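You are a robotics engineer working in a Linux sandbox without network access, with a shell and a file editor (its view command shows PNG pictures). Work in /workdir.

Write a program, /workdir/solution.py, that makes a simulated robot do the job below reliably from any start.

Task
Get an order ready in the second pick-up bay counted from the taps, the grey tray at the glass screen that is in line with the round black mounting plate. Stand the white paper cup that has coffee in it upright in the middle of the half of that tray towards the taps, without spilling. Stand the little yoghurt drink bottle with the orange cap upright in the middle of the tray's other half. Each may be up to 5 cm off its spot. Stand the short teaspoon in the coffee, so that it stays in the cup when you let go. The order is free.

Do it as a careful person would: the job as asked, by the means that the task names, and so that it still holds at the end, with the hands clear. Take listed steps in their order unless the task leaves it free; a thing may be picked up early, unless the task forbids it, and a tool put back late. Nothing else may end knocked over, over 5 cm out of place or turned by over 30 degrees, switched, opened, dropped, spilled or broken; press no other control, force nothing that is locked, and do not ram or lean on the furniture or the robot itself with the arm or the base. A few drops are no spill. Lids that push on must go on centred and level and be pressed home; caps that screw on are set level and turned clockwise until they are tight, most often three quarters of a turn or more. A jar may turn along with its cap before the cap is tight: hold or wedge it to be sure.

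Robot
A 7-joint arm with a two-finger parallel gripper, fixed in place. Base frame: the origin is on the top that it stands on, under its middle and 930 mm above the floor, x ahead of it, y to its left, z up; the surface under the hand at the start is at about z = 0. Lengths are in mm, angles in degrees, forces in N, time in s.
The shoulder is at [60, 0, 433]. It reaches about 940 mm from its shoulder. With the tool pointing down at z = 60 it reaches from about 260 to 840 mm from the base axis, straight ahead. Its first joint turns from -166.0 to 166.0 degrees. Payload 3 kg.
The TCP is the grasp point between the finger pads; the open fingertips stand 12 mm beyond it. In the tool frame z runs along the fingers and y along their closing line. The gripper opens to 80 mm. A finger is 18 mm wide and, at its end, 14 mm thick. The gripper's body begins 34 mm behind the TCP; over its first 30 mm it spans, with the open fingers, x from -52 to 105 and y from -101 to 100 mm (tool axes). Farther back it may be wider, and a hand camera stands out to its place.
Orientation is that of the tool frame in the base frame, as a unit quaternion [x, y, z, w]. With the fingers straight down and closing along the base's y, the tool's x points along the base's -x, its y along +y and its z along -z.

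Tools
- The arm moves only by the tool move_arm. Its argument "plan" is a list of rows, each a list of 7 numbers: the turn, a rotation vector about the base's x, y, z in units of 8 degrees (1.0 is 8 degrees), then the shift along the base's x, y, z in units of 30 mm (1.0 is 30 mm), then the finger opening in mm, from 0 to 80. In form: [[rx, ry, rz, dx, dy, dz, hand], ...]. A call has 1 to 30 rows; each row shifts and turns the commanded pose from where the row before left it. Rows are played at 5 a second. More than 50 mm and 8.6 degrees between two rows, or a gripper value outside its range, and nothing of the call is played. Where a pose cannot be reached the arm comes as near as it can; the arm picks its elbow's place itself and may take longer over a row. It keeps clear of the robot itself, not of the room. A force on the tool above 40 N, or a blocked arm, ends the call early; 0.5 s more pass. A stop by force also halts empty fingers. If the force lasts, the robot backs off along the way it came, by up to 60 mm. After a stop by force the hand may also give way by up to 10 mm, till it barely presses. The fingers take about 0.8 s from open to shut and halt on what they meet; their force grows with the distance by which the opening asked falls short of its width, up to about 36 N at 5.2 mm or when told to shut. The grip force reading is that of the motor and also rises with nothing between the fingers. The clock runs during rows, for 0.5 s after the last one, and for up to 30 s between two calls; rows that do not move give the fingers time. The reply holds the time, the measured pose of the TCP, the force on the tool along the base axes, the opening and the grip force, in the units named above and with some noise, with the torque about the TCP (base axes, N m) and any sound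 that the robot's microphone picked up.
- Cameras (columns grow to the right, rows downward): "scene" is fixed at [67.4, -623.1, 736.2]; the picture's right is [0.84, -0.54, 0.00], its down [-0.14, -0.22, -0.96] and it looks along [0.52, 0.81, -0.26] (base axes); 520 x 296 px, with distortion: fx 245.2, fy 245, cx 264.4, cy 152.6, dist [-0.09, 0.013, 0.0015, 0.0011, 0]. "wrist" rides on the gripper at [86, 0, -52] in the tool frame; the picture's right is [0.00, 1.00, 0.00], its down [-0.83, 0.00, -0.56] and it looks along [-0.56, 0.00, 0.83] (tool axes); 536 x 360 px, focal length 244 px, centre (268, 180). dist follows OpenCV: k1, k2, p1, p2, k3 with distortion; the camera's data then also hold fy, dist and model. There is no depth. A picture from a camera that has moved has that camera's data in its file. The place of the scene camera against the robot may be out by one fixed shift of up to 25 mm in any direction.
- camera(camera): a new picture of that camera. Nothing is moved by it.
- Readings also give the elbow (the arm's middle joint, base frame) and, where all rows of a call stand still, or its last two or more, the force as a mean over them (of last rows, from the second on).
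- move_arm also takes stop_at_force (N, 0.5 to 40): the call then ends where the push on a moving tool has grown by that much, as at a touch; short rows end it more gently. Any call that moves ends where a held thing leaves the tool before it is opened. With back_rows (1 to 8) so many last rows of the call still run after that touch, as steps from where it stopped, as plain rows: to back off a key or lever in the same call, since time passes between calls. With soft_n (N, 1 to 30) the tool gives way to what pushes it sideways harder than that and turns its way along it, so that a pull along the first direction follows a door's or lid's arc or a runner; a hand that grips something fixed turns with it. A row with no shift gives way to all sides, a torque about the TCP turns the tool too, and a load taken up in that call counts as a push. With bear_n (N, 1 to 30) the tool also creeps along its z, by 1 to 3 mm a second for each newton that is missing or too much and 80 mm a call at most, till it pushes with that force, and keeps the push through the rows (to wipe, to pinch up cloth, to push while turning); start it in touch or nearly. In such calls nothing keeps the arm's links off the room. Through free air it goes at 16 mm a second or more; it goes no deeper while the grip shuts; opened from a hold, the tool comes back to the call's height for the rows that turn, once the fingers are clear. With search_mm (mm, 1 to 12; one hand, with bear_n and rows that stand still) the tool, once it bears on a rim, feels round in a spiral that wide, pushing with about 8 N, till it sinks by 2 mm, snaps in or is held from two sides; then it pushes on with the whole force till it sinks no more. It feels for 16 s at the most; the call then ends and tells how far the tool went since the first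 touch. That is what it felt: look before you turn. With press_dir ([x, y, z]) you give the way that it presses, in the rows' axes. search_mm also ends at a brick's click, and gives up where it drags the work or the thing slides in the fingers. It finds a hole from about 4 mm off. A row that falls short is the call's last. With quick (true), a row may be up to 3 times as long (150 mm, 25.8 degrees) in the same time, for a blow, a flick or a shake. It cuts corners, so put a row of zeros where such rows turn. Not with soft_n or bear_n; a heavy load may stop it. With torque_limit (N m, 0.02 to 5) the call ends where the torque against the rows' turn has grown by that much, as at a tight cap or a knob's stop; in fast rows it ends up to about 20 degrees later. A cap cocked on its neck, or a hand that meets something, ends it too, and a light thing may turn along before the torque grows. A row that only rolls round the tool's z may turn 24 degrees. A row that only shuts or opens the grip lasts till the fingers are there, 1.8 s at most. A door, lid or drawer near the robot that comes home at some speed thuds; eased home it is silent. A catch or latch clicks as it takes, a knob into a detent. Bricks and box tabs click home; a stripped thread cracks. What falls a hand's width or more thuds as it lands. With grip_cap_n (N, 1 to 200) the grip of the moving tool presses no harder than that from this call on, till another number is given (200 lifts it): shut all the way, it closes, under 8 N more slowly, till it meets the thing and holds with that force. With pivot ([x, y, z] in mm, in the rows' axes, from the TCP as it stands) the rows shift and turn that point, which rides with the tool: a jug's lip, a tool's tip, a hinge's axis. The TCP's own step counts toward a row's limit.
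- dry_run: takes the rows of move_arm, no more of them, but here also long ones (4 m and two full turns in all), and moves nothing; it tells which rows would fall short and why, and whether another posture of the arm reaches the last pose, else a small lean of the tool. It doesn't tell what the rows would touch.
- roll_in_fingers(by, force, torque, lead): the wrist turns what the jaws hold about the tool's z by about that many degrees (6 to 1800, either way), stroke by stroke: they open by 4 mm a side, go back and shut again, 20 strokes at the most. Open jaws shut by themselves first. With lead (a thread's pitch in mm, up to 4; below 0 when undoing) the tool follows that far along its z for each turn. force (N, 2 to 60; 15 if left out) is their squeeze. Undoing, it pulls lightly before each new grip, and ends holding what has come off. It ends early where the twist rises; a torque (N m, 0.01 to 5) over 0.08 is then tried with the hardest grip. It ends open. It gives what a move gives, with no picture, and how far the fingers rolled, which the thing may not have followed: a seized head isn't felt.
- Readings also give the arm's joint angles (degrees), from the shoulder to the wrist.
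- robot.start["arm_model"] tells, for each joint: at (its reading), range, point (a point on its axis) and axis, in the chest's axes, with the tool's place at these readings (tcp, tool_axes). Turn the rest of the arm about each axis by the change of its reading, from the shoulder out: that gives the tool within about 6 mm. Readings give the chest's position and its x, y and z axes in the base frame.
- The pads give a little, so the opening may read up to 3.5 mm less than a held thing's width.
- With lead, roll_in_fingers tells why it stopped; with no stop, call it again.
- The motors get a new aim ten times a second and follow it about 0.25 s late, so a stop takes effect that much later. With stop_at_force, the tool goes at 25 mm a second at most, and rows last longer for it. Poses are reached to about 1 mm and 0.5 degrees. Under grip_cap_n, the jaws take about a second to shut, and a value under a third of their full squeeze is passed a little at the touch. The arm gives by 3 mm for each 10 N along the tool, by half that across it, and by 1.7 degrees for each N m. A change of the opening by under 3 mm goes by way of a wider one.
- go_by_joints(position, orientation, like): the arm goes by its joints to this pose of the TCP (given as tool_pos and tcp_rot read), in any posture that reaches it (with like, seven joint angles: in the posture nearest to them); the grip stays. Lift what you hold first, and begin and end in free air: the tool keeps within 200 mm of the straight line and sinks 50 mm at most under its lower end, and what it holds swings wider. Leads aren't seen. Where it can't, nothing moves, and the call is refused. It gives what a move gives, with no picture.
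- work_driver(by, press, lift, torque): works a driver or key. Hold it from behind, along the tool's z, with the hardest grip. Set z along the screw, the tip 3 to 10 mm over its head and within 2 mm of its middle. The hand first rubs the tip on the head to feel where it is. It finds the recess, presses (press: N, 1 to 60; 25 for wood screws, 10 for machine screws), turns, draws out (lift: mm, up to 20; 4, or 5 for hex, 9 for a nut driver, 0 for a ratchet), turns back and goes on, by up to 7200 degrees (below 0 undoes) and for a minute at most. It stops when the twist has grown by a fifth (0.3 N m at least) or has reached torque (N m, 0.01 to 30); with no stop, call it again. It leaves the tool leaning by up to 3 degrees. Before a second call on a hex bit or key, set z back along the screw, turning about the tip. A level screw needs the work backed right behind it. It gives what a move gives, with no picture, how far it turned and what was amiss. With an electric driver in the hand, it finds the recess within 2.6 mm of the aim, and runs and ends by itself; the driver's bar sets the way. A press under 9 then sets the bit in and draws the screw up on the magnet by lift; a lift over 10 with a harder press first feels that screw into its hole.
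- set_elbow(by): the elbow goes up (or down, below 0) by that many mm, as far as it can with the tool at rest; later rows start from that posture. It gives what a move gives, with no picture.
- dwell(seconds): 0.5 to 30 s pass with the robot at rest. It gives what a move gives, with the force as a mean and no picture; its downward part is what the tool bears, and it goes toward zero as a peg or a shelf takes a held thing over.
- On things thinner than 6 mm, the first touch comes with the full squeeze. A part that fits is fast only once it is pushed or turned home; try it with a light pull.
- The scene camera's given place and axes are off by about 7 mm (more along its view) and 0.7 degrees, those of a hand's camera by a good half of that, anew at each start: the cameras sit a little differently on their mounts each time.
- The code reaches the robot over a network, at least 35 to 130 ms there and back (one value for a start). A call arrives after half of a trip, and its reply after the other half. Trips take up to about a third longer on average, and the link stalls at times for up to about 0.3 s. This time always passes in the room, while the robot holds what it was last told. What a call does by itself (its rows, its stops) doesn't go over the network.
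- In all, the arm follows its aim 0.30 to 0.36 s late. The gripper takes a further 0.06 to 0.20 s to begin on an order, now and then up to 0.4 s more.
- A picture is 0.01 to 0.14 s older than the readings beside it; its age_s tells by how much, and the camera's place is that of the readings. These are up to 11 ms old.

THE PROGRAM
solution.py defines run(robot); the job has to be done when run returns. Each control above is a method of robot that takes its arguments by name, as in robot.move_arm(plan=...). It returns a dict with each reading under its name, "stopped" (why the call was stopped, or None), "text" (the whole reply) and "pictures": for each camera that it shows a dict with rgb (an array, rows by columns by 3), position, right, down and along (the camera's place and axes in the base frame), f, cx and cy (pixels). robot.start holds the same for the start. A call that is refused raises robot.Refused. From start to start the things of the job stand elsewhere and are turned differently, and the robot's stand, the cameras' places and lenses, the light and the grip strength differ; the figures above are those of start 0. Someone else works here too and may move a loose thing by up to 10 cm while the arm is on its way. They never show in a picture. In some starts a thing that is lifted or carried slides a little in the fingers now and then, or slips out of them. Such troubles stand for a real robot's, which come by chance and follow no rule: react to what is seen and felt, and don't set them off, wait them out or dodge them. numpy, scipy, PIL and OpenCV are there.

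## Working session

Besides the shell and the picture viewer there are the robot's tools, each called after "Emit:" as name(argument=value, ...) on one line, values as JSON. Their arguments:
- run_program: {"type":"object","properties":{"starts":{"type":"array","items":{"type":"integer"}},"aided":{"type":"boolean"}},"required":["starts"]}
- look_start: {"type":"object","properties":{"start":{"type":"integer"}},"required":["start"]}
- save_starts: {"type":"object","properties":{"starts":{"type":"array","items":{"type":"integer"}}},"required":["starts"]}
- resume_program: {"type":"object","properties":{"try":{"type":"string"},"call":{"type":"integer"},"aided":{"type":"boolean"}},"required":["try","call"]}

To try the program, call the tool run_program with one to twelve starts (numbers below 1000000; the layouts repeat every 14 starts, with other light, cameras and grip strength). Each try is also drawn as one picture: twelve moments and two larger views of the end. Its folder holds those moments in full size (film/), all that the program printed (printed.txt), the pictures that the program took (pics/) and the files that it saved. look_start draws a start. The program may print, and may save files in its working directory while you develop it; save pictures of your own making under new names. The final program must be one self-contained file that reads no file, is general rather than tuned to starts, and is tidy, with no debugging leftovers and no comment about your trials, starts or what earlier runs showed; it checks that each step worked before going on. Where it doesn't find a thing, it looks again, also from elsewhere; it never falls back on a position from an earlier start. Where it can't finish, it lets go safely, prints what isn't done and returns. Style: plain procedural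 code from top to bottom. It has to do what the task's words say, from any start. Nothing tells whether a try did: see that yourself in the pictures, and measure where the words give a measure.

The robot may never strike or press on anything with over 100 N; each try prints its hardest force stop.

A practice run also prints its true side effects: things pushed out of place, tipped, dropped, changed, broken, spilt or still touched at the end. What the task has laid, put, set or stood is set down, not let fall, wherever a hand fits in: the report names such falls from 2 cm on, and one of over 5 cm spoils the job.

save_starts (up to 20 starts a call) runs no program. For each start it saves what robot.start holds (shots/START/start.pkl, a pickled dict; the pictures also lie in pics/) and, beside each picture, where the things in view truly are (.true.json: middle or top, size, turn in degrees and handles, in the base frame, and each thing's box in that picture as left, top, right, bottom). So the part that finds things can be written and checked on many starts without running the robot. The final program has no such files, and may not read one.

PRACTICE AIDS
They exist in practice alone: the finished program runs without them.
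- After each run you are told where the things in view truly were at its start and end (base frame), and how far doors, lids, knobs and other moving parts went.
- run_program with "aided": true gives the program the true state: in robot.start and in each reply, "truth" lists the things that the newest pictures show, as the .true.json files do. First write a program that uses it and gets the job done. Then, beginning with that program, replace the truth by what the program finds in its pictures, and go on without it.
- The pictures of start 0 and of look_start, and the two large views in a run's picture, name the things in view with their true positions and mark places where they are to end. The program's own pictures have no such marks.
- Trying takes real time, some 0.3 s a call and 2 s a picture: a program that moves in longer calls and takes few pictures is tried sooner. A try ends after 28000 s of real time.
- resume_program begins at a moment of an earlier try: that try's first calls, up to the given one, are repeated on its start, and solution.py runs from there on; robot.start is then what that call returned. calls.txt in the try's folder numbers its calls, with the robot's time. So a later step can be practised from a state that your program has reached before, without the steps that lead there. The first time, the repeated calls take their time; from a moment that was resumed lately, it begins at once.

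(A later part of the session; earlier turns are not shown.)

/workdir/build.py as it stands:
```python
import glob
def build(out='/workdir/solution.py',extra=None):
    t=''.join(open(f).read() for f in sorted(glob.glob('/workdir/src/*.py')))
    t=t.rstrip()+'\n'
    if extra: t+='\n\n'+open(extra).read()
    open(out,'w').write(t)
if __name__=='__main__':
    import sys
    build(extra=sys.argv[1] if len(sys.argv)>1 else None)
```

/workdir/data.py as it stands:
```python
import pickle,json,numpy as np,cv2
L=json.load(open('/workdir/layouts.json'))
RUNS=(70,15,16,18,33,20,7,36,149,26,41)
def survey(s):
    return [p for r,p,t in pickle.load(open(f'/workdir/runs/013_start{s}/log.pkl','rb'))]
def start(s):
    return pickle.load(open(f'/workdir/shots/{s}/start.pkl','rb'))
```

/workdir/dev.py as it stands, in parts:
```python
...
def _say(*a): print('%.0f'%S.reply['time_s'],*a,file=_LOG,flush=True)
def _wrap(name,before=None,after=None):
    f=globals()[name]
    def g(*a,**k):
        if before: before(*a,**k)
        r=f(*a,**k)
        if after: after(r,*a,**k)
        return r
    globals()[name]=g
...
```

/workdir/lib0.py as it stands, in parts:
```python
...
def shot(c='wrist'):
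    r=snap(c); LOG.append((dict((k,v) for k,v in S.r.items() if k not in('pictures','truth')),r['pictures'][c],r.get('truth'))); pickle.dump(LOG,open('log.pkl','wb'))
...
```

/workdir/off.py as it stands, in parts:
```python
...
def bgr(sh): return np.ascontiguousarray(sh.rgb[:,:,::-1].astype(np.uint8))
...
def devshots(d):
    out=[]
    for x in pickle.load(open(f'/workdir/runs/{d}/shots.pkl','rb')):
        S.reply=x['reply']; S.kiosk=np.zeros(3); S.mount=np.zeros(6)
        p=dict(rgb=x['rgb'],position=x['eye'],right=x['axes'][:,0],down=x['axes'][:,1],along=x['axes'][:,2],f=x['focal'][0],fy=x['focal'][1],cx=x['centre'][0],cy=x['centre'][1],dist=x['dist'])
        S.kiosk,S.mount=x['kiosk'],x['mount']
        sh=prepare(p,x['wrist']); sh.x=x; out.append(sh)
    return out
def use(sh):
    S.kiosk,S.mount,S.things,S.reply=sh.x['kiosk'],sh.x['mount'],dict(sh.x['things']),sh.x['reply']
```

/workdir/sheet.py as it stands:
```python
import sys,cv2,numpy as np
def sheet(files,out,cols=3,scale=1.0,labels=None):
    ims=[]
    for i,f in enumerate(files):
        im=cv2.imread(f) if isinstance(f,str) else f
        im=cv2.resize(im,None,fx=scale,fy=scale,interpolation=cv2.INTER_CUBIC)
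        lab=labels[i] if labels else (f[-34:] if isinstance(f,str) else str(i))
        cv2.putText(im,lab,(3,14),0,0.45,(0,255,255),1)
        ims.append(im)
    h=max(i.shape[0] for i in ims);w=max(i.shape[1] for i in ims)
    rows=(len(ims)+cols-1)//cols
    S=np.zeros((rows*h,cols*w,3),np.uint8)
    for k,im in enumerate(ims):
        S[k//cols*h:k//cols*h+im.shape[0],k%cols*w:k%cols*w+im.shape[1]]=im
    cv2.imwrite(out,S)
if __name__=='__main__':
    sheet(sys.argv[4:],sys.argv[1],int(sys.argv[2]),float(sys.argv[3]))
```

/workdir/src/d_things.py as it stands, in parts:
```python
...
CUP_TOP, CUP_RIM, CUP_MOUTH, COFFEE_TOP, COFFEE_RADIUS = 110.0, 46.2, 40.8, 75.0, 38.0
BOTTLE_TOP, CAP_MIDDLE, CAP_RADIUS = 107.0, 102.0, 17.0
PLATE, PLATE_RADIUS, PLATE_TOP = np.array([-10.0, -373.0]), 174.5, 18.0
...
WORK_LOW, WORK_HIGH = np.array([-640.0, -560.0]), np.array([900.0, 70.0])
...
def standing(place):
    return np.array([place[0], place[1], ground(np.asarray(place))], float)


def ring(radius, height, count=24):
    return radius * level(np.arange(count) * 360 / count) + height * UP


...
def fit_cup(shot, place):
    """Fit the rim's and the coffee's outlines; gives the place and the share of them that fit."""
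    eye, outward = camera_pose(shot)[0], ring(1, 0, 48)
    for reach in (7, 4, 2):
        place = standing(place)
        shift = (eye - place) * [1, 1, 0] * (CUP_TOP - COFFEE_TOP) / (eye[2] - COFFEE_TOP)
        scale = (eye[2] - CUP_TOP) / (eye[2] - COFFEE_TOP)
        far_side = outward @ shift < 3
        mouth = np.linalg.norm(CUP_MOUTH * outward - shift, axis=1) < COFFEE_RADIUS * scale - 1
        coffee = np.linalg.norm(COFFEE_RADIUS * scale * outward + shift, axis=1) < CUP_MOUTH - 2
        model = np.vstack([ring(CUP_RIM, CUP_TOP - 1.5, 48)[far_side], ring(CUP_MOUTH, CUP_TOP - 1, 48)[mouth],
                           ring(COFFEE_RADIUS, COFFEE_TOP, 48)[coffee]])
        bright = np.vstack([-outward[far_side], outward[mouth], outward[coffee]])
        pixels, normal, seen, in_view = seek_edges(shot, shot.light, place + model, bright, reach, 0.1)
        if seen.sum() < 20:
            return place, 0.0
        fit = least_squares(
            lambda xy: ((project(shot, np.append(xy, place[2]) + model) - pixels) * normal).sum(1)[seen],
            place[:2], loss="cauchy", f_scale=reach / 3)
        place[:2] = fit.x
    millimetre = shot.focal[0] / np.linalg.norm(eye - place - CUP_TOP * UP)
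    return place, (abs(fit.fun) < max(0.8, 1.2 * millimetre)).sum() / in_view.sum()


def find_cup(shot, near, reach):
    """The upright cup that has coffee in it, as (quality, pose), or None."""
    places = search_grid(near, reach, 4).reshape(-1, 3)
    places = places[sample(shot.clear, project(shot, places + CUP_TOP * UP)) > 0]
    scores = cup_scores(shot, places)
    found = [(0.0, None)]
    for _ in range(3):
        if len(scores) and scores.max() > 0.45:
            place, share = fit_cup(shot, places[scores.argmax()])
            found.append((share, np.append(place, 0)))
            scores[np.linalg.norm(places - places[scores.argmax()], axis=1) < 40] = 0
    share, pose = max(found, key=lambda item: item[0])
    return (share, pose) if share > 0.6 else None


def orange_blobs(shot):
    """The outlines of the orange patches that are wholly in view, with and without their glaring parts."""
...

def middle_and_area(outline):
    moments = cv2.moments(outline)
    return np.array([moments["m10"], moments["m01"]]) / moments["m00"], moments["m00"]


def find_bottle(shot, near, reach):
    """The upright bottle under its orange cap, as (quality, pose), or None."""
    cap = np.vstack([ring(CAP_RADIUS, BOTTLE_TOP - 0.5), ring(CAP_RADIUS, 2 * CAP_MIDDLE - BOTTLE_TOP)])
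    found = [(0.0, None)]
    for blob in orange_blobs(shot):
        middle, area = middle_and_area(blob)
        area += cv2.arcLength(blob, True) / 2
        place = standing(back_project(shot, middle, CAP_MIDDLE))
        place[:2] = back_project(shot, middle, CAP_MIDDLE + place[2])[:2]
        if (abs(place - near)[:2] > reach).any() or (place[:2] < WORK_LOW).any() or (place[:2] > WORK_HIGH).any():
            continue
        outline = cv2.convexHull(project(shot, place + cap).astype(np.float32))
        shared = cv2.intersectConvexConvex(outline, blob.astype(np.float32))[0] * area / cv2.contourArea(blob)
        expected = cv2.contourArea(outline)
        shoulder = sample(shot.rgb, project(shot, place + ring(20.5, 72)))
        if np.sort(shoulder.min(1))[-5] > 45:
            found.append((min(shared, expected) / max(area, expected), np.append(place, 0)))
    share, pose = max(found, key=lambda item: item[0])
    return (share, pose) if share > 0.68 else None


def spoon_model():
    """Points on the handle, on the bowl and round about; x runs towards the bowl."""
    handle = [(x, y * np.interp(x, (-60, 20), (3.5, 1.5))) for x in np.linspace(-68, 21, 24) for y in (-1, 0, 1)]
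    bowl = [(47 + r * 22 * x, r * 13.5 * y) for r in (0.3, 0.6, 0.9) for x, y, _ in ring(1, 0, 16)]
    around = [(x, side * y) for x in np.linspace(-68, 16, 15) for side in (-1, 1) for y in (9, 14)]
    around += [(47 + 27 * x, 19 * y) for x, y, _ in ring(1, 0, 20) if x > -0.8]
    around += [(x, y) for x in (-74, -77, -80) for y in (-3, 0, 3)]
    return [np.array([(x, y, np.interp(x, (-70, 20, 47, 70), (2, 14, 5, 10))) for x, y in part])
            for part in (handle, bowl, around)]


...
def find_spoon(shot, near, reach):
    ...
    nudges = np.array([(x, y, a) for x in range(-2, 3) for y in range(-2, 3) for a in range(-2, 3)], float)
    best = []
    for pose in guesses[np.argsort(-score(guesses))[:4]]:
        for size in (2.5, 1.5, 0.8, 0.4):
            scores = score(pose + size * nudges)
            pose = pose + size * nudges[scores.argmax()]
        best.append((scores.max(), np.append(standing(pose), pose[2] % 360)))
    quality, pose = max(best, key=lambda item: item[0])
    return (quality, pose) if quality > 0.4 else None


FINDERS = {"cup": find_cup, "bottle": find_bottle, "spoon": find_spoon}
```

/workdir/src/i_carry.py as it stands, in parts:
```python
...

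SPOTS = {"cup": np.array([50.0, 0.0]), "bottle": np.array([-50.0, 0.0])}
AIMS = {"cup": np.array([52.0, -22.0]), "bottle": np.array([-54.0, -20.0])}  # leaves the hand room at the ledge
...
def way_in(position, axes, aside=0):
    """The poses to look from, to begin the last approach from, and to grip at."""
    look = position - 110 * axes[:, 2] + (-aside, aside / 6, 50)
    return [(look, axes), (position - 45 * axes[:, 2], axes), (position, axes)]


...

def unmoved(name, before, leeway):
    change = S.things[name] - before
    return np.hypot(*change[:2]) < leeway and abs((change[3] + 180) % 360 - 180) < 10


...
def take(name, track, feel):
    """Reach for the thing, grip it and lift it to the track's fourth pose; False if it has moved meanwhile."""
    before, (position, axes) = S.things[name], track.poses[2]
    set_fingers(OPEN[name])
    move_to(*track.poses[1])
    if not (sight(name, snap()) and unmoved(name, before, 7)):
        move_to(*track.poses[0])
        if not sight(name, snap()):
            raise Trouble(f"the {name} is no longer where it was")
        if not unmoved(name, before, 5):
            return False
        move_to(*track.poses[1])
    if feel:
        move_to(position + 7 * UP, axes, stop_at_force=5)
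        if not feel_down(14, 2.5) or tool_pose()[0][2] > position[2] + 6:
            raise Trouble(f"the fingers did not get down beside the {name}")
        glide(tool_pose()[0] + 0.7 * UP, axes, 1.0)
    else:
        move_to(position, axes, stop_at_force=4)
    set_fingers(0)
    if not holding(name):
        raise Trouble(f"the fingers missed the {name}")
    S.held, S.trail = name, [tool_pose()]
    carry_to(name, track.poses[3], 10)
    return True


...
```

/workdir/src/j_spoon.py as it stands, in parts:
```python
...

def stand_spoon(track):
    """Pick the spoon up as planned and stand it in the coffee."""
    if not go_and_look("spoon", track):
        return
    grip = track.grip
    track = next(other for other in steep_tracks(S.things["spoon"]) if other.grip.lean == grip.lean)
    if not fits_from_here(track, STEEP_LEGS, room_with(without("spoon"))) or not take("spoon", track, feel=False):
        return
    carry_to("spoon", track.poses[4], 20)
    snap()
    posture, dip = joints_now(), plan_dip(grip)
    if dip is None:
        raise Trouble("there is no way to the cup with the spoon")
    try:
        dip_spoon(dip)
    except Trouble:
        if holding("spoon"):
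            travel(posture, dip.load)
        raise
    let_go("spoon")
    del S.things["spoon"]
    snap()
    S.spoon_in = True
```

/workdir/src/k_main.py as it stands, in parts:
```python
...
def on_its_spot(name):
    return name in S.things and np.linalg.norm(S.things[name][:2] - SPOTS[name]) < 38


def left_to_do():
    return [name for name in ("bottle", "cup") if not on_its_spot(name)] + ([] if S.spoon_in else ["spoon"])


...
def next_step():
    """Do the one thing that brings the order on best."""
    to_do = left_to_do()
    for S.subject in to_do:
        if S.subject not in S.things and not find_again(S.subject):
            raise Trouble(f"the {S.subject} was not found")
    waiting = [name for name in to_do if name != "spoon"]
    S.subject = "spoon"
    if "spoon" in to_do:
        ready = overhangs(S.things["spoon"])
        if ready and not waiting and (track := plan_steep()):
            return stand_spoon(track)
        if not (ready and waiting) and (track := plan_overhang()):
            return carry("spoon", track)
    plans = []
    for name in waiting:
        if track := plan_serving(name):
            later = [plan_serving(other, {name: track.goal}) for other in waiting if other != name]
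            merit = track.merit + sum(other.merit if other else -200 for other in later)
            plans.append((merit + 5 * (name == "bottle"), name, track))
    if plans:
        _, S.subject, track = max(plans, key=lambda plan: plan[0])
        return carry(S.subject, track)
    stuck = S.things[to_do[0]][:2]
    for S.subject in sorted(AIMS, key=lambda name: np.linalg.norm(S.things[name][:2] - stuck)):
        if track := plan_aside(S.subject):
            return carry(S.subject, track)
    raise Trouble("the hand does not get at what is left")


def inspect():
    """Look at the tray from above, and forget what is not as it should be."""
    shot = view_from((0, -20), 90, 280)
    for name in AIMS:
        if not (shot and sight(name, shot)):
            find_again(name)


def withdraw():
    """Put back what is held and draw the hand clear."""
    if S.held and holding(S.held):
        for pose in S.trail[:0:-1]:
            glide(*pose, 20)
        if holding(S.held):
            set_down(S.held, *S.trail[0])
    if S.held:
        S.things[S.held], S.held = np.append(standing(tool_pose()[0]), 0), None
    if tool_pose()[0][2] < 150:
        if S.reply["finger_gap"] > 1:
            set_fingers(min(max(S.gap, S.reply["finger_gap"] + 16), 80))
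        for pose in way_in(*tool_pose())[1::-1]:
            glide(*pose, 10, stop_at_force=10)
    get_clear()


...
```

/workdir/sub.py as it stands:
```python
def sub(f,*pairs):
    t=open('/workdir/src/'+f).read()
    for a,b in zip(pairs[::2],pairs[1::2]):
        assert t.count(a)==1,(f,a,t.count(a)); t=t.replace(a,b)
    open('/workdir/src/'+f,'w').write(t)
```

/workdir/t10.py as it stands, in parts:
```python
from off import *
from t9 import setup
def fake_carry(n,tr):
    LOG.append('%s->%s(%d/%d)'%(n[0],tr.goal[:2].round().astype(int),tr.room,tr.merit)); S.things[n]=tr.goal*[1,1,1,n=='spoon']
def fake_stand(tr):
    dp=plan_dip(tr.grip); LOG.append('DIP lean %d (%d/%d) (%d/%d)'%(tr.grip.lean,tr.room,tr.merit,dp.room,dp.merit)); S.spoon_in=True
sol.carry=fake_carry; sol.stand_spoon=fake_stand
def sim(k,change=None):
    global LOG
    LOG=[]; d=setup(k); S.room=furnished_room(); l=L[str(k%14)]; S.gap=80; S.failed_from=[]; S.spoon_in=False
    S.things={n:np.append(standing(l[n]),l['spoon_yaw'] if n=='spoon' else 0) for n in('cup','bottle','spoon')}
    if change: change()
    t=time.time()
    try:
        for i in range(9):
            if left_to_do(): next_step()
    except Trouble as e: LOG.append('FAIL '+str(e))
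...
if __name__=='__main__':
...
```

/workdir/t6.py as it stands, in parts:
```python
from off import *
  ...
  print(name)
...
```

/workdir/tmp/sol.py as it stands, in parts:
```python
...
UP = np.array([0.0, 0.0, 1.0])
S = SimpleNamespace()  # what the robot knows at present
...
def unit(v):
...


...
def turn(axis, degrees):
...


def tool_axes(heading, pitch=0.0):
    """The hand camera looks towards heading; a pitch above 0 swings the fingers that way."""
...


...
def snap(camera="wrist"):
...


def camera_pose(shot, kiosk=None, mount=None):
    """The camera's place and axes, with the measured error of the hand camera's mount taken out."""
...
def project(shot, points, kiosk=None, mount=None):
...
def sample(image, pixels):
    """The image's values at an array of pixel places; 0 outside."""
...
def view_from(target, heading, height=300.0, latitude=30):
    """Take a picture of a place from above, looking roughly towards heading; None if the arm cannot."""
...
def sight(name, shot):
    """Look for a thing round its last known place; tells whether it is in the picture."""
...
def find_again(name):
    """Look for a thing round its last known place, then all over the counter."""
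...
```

View /workdir/tmp/a.png

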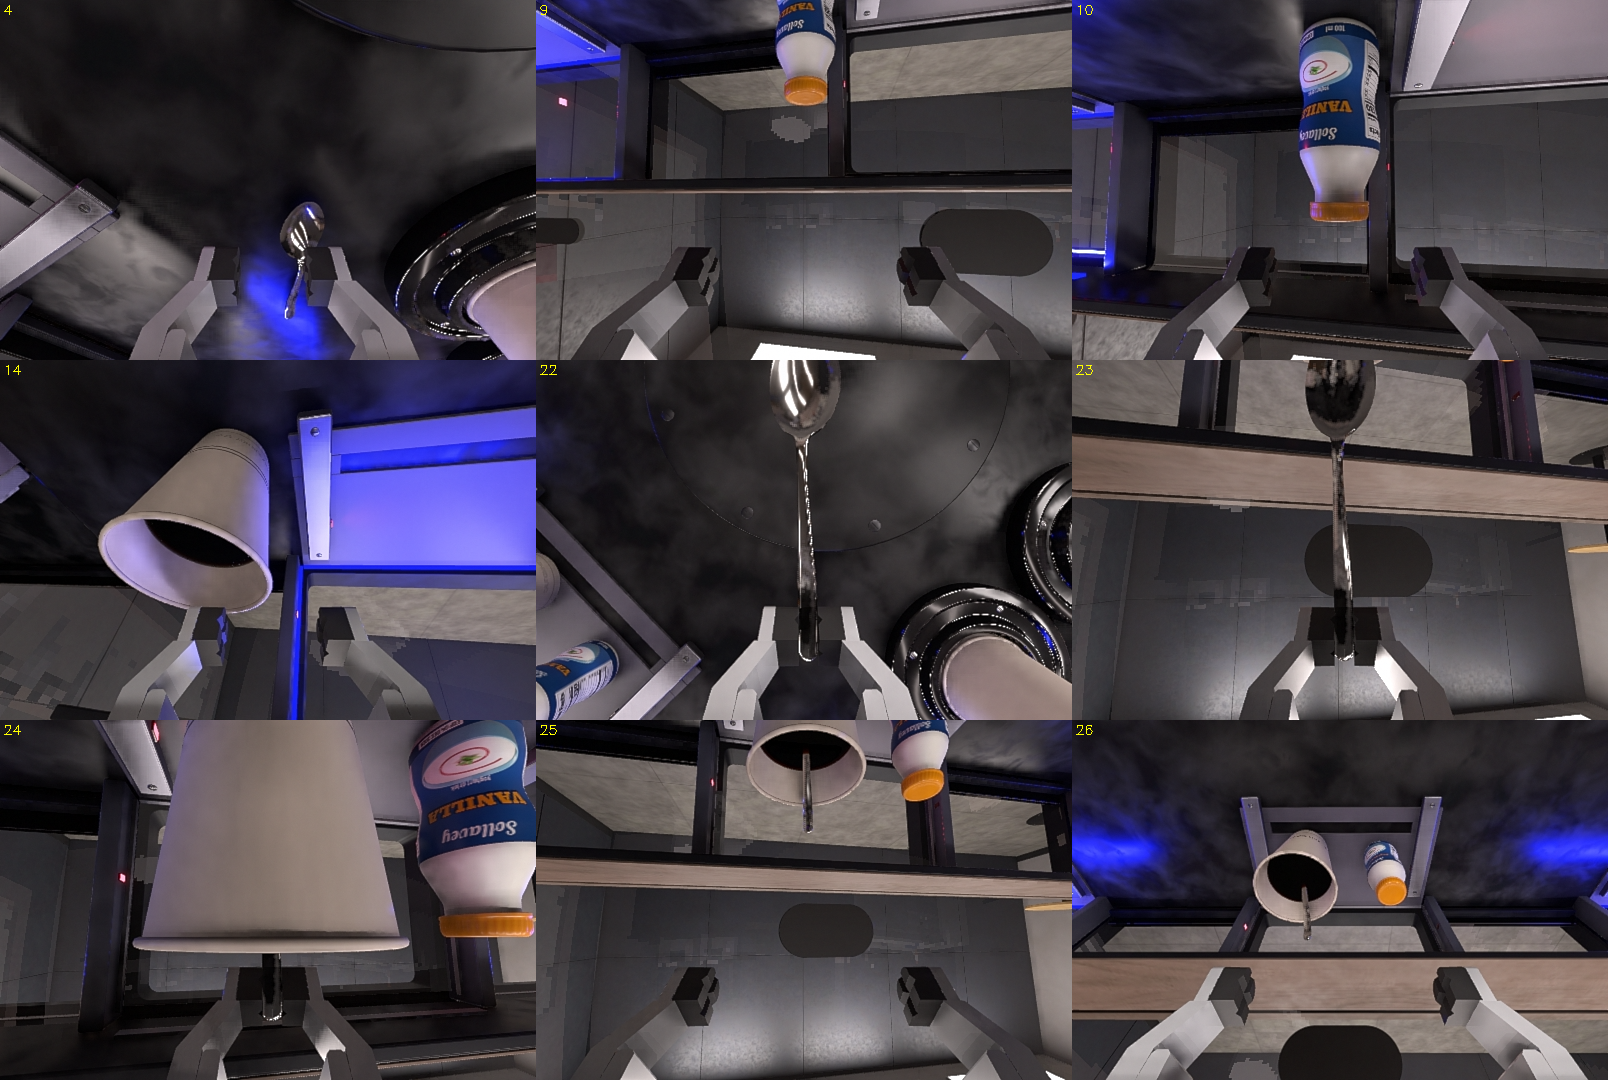

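```bash
cd /workdir && python3 - <<'E'
from sub import sub
t=open('src/d_things.py').read()
a=t.index('def middle_and_area'); b=t.index('def spoon_model')
t=t[:a]+'''def find_bottle(shot, near, reach):
    """The upright bottle under its orange cap, as (quality, pose), or None."""
    cap = np.vstack([ring(CAP_RADIUS, BOTTLE_TOP - 0.5), ring(CAP_RADIUS, CAP_BOTTOM)])
    (eye, axes), outward = camera_pose(shot), ring(1, 0, 16)[:, :2].T
    found = [(0.0, None)]
    for blob in orange_blobs(shot):
        middle, radius = cv2.minEnclosingCircle(blob)
        ray = axes @ np.append((middle - shot.centre) / shot.focal, 1)
        centre = eye + ray * shot.focal[0] * (CAP_RADIUS + 1) / radius
        if abs(centre[2] - BOTTLE_TOP) > 0.4 * np.linalg.norm(centre - eye):
            continue
        extent = (blob[:, 0] @ outward).max(0) + 0.5
        place = standing(centre)
        for _ in range(2):
            fit = least_squares(lambda xy: (project(shot, np.append(xy, place[2]) + cap) @ outward).max(0) - extent,
                                place[:2], loss="cauchy", f_scale=1.0)
            place = standing(fit.x)
        if (abs(place - near)[:2] > reach).any() or (place[:2] < WORK_LOW).any() or (place[:2] > WORK_HIGH).any():
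            continue
        outline = cv2.convexHull(project(shot, place + cap).astype(np.float32))
        expected, area = cv2.contourArea(outline), cv2.contourArea(blob) + cv2.arcLength(blob, True) / 2
        shared = cv2.intersectConvexConvex(outline, blob.astype(np.float32))[0] * area / cv2.contourArea(blob)
        shoulder = sample(shot.rgb, project(shot, place + ring(20.5, 72)))
        if np.sort(shoulder.min(1))[-5] > 45:
            found.append((min(shared, expected) / max(area, expected), np.append(place, 0)))
    share, pose = max(found, key=lambda item: item[0])
    return (share, pose) if share > 0.7 else None


'''+t[b:]
t=t.replace('BOTTLE_TOP, CAP_MIDDLE, CAP_RADIUS = 107.0, 102.0, 17.0','BOTTLE_TOP, CAP_BOTTOM, CAP_RADIUS = 107.0, 97.0, 17.0')
open('src/d_things.py','w').write(t)
sub('d_things.py','''    found = [(0.0, None)]
    for _ in range(3):
        if len(scores) and scores.max() > 0.45:
            place, share = fit_cup(shot, places[scores.argmax()])
            found.append((share, np.append(place, 0)))
            scores[np.linalg.norm(places - places[scores.argmax()], axis=1) < 40] = 0
    share, pose = max(found, key=lambda item: item[0])
    return (share, pose) if share > 0.6 else None
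''','''    guesses = [near]
    while len(guesses) < 4 and len(scores) and scores.max() > 0.45:
        guesses.append(places[scores.argmax()])
        scores[np.linalg.norm(places - guesses[-1], axis=1) < 40] = 0
    place, share = max((fit_cup(shot, guess) for guess in guesses), key=lambda fit: fit[1])
    return (share, np.append(place, 0)) if share > 0.6 else None
''','''

FINDERS = ''','''

def rim_notch(shot):
    """How plainly something narrow, such as a spoon's handle, lies across the cup's white rim."""
    notches = []
    for radius, height in ((44.5, CUP_TOP - 0.5), (42.5, CUP_TOP - 0.5)):
        pixels = project(shot, S.things["cup"][:3] + ring(radius, height, 360))
        light = sample(np.log(shot.rgb.mean(2) + 15), pixels)
        sides = np.minimum(*(np.median([np.roll(light, side * k) for k in range(12, 20)], 0) for side in (-1, 1)))
        notch = np.maximum(sides - light, 0) * (sample(shot.clear, pixels) > 0.99)
        notches.append(np.max([np.roll(notch, k) for k in range(-3, 4)], 0))
    return np.minimum(*notches).max()


FINDERS = ''')
sub('i_carry.py','''    look = position - 110 * axes[:, 2] + (-aside, aside / 6, 50)
    return [(look, axes), (position - 45 * axes[:, 2], axes), (position, axes)]''','''    look = position - 110 * axes[:, 2] + (-aside, aside / 6, 50)
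    raised = axes @ turn("y", max(np.degrees(np.arcsin(-axes[2, 0])) - 28, 0))
    return [(look, raised), (position - 45 * axes[:, 2], axes), (position, axes)]''',
'SPOTS = {"cup": np.array([50.0, 0.0]), "bottle": np.array([-50.0, 0.0])}','SPOTS = {"cup": np.array([54.0, 0.0]), "bottle": np.array([-54.0, 0.0])}')
E
cat > t19.py <<'E'
from off import *
A=tool_axes(90,52); print(way_in(np.zeros(3),A)[0][1]-tool_axes(90,28))
for d in sys.argv[1:]:
    shs=devshots(d); l=L[str(int(d.split('start')[1])%14)]
    for name in ('bottle','cup','spoon'):
        print(d[4:],name,end=': ')
        for i,sh in enumerate(shs):
            use(sh)
            if name=='spoon':
                if 'cup' in S.things and (r:=find_cup(sh,S.things['cup'][:3],130)):
                    S.things['cup']=r[1]; print(i,'%.2f'%rim_notch(sh),end=' | ')
                continue
            if name not in S.things: S.things[name]=np.append(standing(l[name]),0)
            r=FINDERS[name](sh,S.things[name][:3],130)
            if r:
                e=r[1][:2]-l[name][:2]
                if np.hypot(*e)>30: e=r[1][:2]-AIMS[name]
                print(i,'%.2f %.0f,%.0f'%(r[0],*e),end=' | ')
        print()
E
python3 t19.py 019_start70 019_start16 019_start31 019_start15 015_start70; python3 t6.py bottle cup
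```

```text
[[-0.  0. -0.]
 [-0.  0. -0.]
 [ 0.  0. -0.]]
start70 bottle: 1 0.96 -0,-5 | 6 0.91 -2,-1 | 8 0.92 -1,-1 | 9 0.92 -2,2 | 13 0.96 -1,2 | 18 0.92 -2,3 | 19 0.97 -1,2 | 20 0.92 -2,3 | 
start70 cup: 2 0.74 -2,1 | 10 0.79 -1,-3 | 11 1.00 -1,1 | 12 0.75 -1,-3 | 13 0.64 -5,-2 | 18 1.00 40,519 | 19 0.63 -6,-2 | 20 0.67 -6,-1 | 
start70 spoon: 10 0.14 | 11 0.43 | 12 0.09 | 13 0.17 | 18 0.04 | 19 1.16 | 20 1.12 | 
start16 bottle: 1 0.99 -1,-2 | 9 0.92 -2,-1 | 10 0.94 1,17 | 11 0.92 -2,-1 | 12 0.97 -2,5 | 16 0.99 -2,7 | 24 0.88 -5,9 | 25 0.99 -2,6 | 26 0.98 -2,6 | 
start16 cup: 2 1.00 -1,1 | 13 1.00 -1,-1 | 14 0.70 -1,-1 | 15 1.00 -1,-0 | 16 0.97 -3,1 | 19 0.79 -2,2 | 24 1.00 -18,132 | 26 0.97 -4,1 | 
start16 spoon: 13 0.07 | 14 0.09 | 15 0.09 | 16 0.09 | 19 0.14 | 24 0.03 | 26 0.51 | 
start31 bottle: 1 0.94 -4,2 | 9 0.84 0,1 | 10 0.95 -1,-1 | 11 0.93 -2,0 | 12 0.88 -1,-0 | 13 0.97 -0,1 | 14 0.96 -4,1 | 15 0.91 -0,1 | 16 0.97 -2,1 | 22 0.99 -2,2 | 23 0.89 -2,2 | 
start31 cup: 1 0.63 -3,1 | 9 1.00 3,5 | 10 1.00 -1,1 | 13 0.93 -1,-1 | 14 1.00 -3,5 | 15 0.95 -1,-1 | 16 0.86 -6,-2 | 22 0.80 -6,-2 | 23 0.95 -6,-1 | 
start31 spoon: 9 0.20 | 10 0.27 | 13 0.08 | 14 0.35 | 15 0.08 | 16 0.06 | 22 0.63 | 23 1.48 | 
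start15 bottle: 1 0.91 2,-6 | 6 0.98 -2,-0 | 7 0.90 -2,-0 | 8 0.92 1,1 | 12 0.97 1,1 | 17 0.92 -4,7 | 18 0.96 1,1 | 19 0.91 1,1 | 
start15 cup: 1 0.94 5,-5 | 2 0.84 -3,1 | 6 0.92 -1,1 | 9 0.96 -1,1 | 10 1.00 513,92 | 11 0.94 -1,1 | 12 0.83 -11,-3 | 17 0.96 -214,369 | 18 0.75 -11,-4 | 19 0.94 -11,-4 | 
start15 spoon: 6 0.05 | 9 0.07 | 10 0.22 | 11 0.07 | 12 0.09 | 17 0.08 | 18 0.97 | 19 1.54 | 
start70 bottle: 1 0.96 -1,-5 | 3 0.92 -1,-1 | 4 0.97 -1,1 | 5 0.92 -1,-0 | 6 0.99 -1,1 | 7 0.91 -1,-1 | 8 0.99 -1,1 | 9 0.91 -1,-0 | 10 0.98 -1,1 | 
start70 cup: 2 0.75 -1,0 | 4 0.86 -1,1 | 6 0.83 -1,1 | 8 0.89 -1,1 | 10 0.75 -1,1 | 
start70 spoon: 4 0.26 | 6 0.24 | 8 0.19 | 10 0.20 | 
bottle
  70 0.83 -1.3 -0.2|0.92 -1.0 -1.3|     -     |0.94 -1.8 -0.4|0.98 -1.4 0.3|     -     |0.98 -0.1 -0.6|0.0s
  15      -     |0.84 -0.7 -1.2|     -     |     -     |     -     |0.96 -1.1 -0.9|     -     |0.0s
  16 0.89 1.2 1.0|0.96 -0.9 0.5|     -     |     -     |     -     |     -     |0.98 -0.0 0.5|0.0s
  18 0.88 -0.8 -3.3|0.94 -2.1 -1.3|     -     |     -     |0.96 -1.4 -1.5|     -     |     -     |0.0s
  33 0.80 -0.7 -3.0|0.78 0.8 0.2|     -     |     -     |0.92 0.1 0.1|0.91 -0.1 1.2|     -     |0.0s
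  20 0.88 -0.6 0.9|0.98 -1.0 0.6|     -     |0.87 -4.1 0.8|0.96 -0.8 1.0|     -     |0.97 -2.8 1.0|0.0s
   7      -     |0.89 -1.7 -2.6|     -     |     -     |     -     |0.94 -1.8 -1.7|     -     |0.0s
  36 0.98 0.2 2.1|0.91 -0.7 0.4|     -     |     -     |0.95 -0.4 0.6|     -     |0.95 -1.2 0.2|0.0s
 149 0.99 -1.8 -1.5|0.97 -1.3 -1.1|     -     |0.98 -1.9 -0.5|0.99 -1.3 -0.4|     -     |0.99 -0.6 -0.3|0.0s
  26      -     |0.80 -3.6 -0.1|     -     |     -     |     -     |0.92 -1.7 0.6|     -     |0.0s
  41      -     |0.72 -1.7 1.1|     -     |     -     |     -     |0.88 -1.6 -0.0|     -     |0.0s
cup
  70      -     |1.00 0.1 -0.5|     -     |     -     |     -     |0.81 -1.4 -1.1|     -     |0.0s
  15      -     |     -     |     -     |     -     |     -     |0.98 -0.0 0.3|     -     |0.0s
  16      -     |     -     |     -     |     -     |     -     |0.97 1.4 1.1|     -     |0.0s
  18 0.83 0.4 -0.3|0.98 -0.4 0.3|     -     |     -     |0.92 -0.8 0.5|0.79 -1.8 0.3|     -     |0.0s
  33      -     |     -     |     -     |     -     |     -     |     -     |     -     |0.0s
  20      -     |     -     |     -     |     -     |     -     |0.84 -0.6 0.6|     -     |0.0s
   7      -     |     -     |     -     |     -     |     -     |     -     |     -     |0.0s
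  36      -     |     -     |     -     |     -     |     -     |     -     |     -     |0.0s
 149      -     |     -     |     -     |     -     |0.97 0.1 0.7|1.00 -0.8 -0.2|     -     |0.0s
  26      -     |1.00 -0.2 -0.2|     -     |     -     |1.00 0.2 0.9|0.94 -1.0 0.3|     -     |0.0s
  41      -     |     -     |     -     |     -     |     -     |     -     |     -     |0.0s
```

```bash
cd /workdir && cat > t20.py <<'E'
from off import *
ims=[]
for a in sys.argv[1:]:
    d,i=a.split(':'); sh=devshots(d)[int(i)]; use(sh)
    rec=[]; o=sol.seek_edges
    def se(*a):
        r=o(*a); rec.append((a[2],r)); return r
    sol.seek_edges=se; place,share=fit_cup(sh,S.things['cup'][:3]); sol.seek_edges=o
    c=project(sh,place+100*UP); R=int(244*70/np.linalg.norm(camera_pose(sh)[0]-place-100*UP)); k=200/R
    im=cv2.resize(cv2.getRectSubPix(bgr(sh),(2*R+1,2*R+1),tuple(map(float,c))),(400,400),interpolation=cv2.INTER_CUBIC); k=400/(2*R+1)
    pts,(px,n,seen,inv)=rec[-1]
    for p,q,s in zip(project(sh,pts),px,seen):
        cv2.circle(im,tuple(((p-c)*k+200).astype(int)),1,(0,255,0) if s else (0,0,255),-1)
        if s: cv2.line(im,tuple(((p-c)*k+200).astype(int)),tuple(((q-c)*k+200).astype(int)),(255,0,255))
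    ims.append((im,'%s %.2f'%(a[4:],share)))
sheet([a for a,b in ims],'tmp/a.png',4,1.0,labels=[b for a,b in ims])
E
python3 t20.py 019_start70:10 019_start70:13 019_start70:19 019_start70:20 019_start16:26 019_start15:12 019_start31:22 019_start16:14
```

```text
(no output)
```

View /workdir/tmp/a.png

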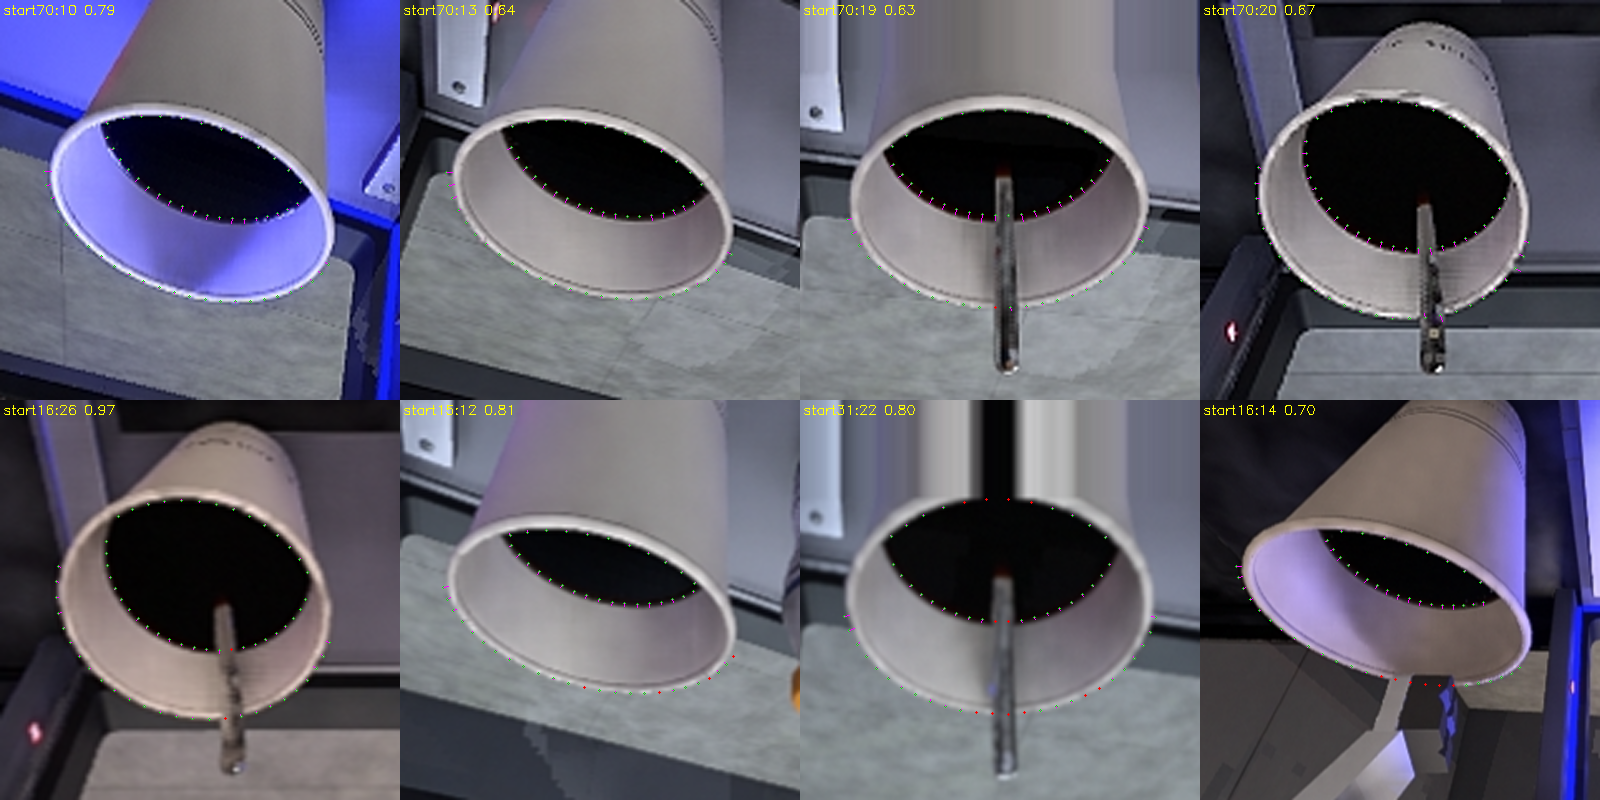

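```bash
cd /workdir && python3 - <<'E'
from sub import sub
sub('d_things.py','''    eye, outward = camera_pose(shot)[0], ring(1, 0, 48)
    for reach in (7, 4, 2):''','''    eye, outward, guess = camera_pose(shot)[0], ring(1, 0, 48), place
    for reach in (7, 4, 2):''',
'''        if seen.sum() < 20:
            return place, 0.0''','''        if seen.sum() < 20 or not coffee.any() or not mouth.any() or np.linalg.norm((place - guess)[:2]) > 20:
            return place, 0.0''',
'''    return place, (abs(fit.fun) < max(0.8, 1.2 * millimetre)).sum() / in_view.sum()''','''    return place, (abs(fit.fun) < max(1.0, 1.8 * millimetre)).sum() / in_view.sum()''',
'''    return (share, np.append(place, 0)) if share > 0.6 else None''','''    return (share, np.append(place, 0)) if share > 0.65 else None''',
'''    return (quality, pose) if quality > 0.4 else None''','''    return (quality, pose) if quality > 0.42 else None''')
sub('i_carry.py','''def unmoved(name, before, leeway):
    change = S.things[name] - before
    return np.hypot(*change[:2]) < leeway and abs((change[3] + 180) % 360 - 180) < 10
''','''def unmoved(name, before, leeway, shot=None):
    """Whether a thing is still as before; a change along the shot's line of sight counts for less."""
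    change = S.things[name] - before
    if shot and name != "spoon":
        ray = unit(before[:3] + BOTTLE_TOP * UP - camera_pose(shot)[0])
        change[:3] -= 0.75 * (change[:3] @ ray) * ray
    return np.linalg.norm(change[:2]) < leeway and abs((change[3] + 180) % 360 - 180) < 10
''','''    if not (sight(name, snap()) and unmoved(name, before, 7)):''','''    shot = snap()
    if not (sight(name, shot) and unmoved(name, before, 7, shot)):''')
sub('j_spoon.py','''    del S.things["spoon"]
    snap()
    S.spoon_in = True
''','''    del S.things["spoon"]
''')
sub('k_main.py','''SPOTS[name]) < 38''','''SPOTS[name]) < 42''',
'''    """Look at the tray from above, and forget what is not as it should be."""
    shot = view_from((0, -20), 90, 280)
    for name in AIMS:
        if not (shot and sight(name, shot)):
            find_again(name)
''','''    """Look at the tray from above, to see what stands on it and whether the spoon is in the cup."""
    unseen, S.spoon_in = {name for name in AIMS if name in S.things}, False
    for heading, height in ((90, 280), (55, 240), (125, 240)):
        shot = view_from((10, -20), heading, height, 15)
        seen = {name for name in AIMS if shot and name in S.things and sight(name, shot)}
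        unseen -= seen
        S.spoon_in = S.spoon_in or "cup" in seen and rim_notch(shot) > 0.38
        if S.spoon_in and not unseen:
            break
    for name in unseen:
        find_again(name)
''',
'''            return stand_spoon(track)
''','''            stand_spoon(track)
            return None if "spoon" in S.things else inspect()
''',
'''                withdraw()
                find_again(S.subject)
            troubled = False
            if left_to_do():
                next_step()
            if not left_to_do():
                inspect()
            if not left_to_do():''','''                withdraw()
                if S.subject == "spoon" and on_its_spot("cup"):
                    inspect()
                if S.subject in left_to_do():
                    find_again(S.subject)
            troubled = False
            if left_to_do():
                next_step()
            if not left_to_do():''')
E
python3 t19.py 019_start70 019_start16 019_start31 019_start15 | grep cup;  python3 t6.py cup | tail -11 | grep -c FALSE
(OMP_NUM_THREADS=1 python3 t10.py 0 1 2 3 4 5 6 > tmp/o1 2>&1 & sleep 2; OMP_NUM_THREADS=1 python3 t10.py 7 8 9 10 11 12 13 > tmp/o2 2>&1; wait); cat tmp/o1 tmp/o2
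```

```text
start70 cup: 1 0.67 4,-4 | 2 0.92 -2,1 | 10 0.98 -1,-3 | 12 0.98 -1,-3 | 13 0.95 -5,-2 | 19 0.75 -6,-2 | 20 0.97 -6,-1 | 
start16 cup: 2 1.00 -1,1 | 13 1.00 -1,-1 | 14 0.98 -1,-1 | 15 1.00 -1,-0 | 16 1.00 -3,1 | 19 0.86 -2,2 | 25 0.87 -4,0 | 26 0.97 -4,1 | 
start31 cup: 1 0.90 -3,1 | 13 0.97 -1,-1 | 15 0.97 -1,-1 | 16 0.86 -6,-2 | 22 0.85 -6,-2 | 23 0.97 -6,-1 | 
start15 cup: 1 0.98 5,-5 | 2 0.92 -3,1 | 6 0.98 -1,1 | 9 1.00 -1,1 | 11 1.00 -1,1 | 12 0.92 -11,-3 | 18 0.98 -11,-4 | 19 0.98 -11,-4 | 
0
0 s->[-101 -261](17/42) b->[-54 -20](18/42) c->[ 52 -22](14/33) DIP lean 40 (18/44) (18/42)  12s
1 s->[-101 -261](17/45) b->[-54 -20](13/26) c->[ 52 -22](10/22) DIP lean 40 (18/44) (16/42)  4s
2 s->[-101 -261](17/44) b->[-54 -20](9/6) c->[ 52 -22](14/32) DIP lean 40 (18/44) (16/43)  11s
3 s->[-101 -261](17/43) b->[-54 -20](15/35) c->[ 52 -22](17/43) DIP lean 40 (18/44) (15/42)  15s
4 s->[-101 -261](17/42) b->[-54 -20](11/28) c->[ 52 -22](12/33) DIP lean 40 (18/44) (18/42)  5s
5 s->[  85 -264](17/41) b->[-54 -20](6/22) c->[ 52 -22](14/25) DIP lean 40 (18/45) (16/42)  13s
6 s->[-101 -261](17/45) b->[-54 -20](13/37) c->[ 52 -22](15/35) DIP lean 40 (18/44) (16/42)  9s
7 s->[  85 -264](17/39) b->[-54 -20](6/10) c->[ 52 -22](6/6) DIP lean 40 (18/45) (16/42)  11s
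8 s->[-101 -261](17/43) b->[-54 -20](17/37) c->[ 52 -22](14/32) DIP lean 40 (18/44) (16/42)  12s
9 s->[  85 -264](14/41) b->[-54 -20](13/35) c->[ 52 -22](14/33) DIP lean 40 (18/45) (15/42)  13s
10 s->[  85 -264](17/37) b->[-54 -20](6/25) c->[ 52 -22](14/17) DIP lean 40 (18/45) (16/40)  22s
11 s->[  85 -264](17/44) b->[-54 -20](13/37) c->[ 52 -22](14/31) DIP lean 40 (18/45) (16/41)  14s
12 s->[  85 -264](11/25) b->[-54 -20](13/36) c->[ 52 -22](14/34) DIP lean 40 (18/45) (18/40)  11s
13 s->[  85 -264](17/37) b->[-54 -20](6/5) c->[ 52 -22](14/31) DIP lean 40 (18/44) (16/42)  14s
```

```bash
cd /workdir && python3 - <<'E'
from sub import sub
sub('k_main.py','''            stand_spoon(track)
            return None if "spoon" in S.things else inspect()
''','''            return stand_spoon(track)
''','''                next_step()
            if not left_to_do():''','''                next_step()
                if "spoon" not in S.things and all(on_its_spot(name) for name in AIMS):
                    inspect()
            if not left_to_do():''',
'''    for name in unseen:
        find_again(name)
''','''    if S.spoon_in:
        S.things.pop("spoon", None)
    for name in unseen:
        find_again(name)
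''')
t=open('dev.py').read()+"_wrap('rim_notch',after=lambda r,s:_say('notch %.2f'%r))\n"
open('dev.py','w').write(t)
E
python3 build.py dev.py
```

```text
(no output)
```

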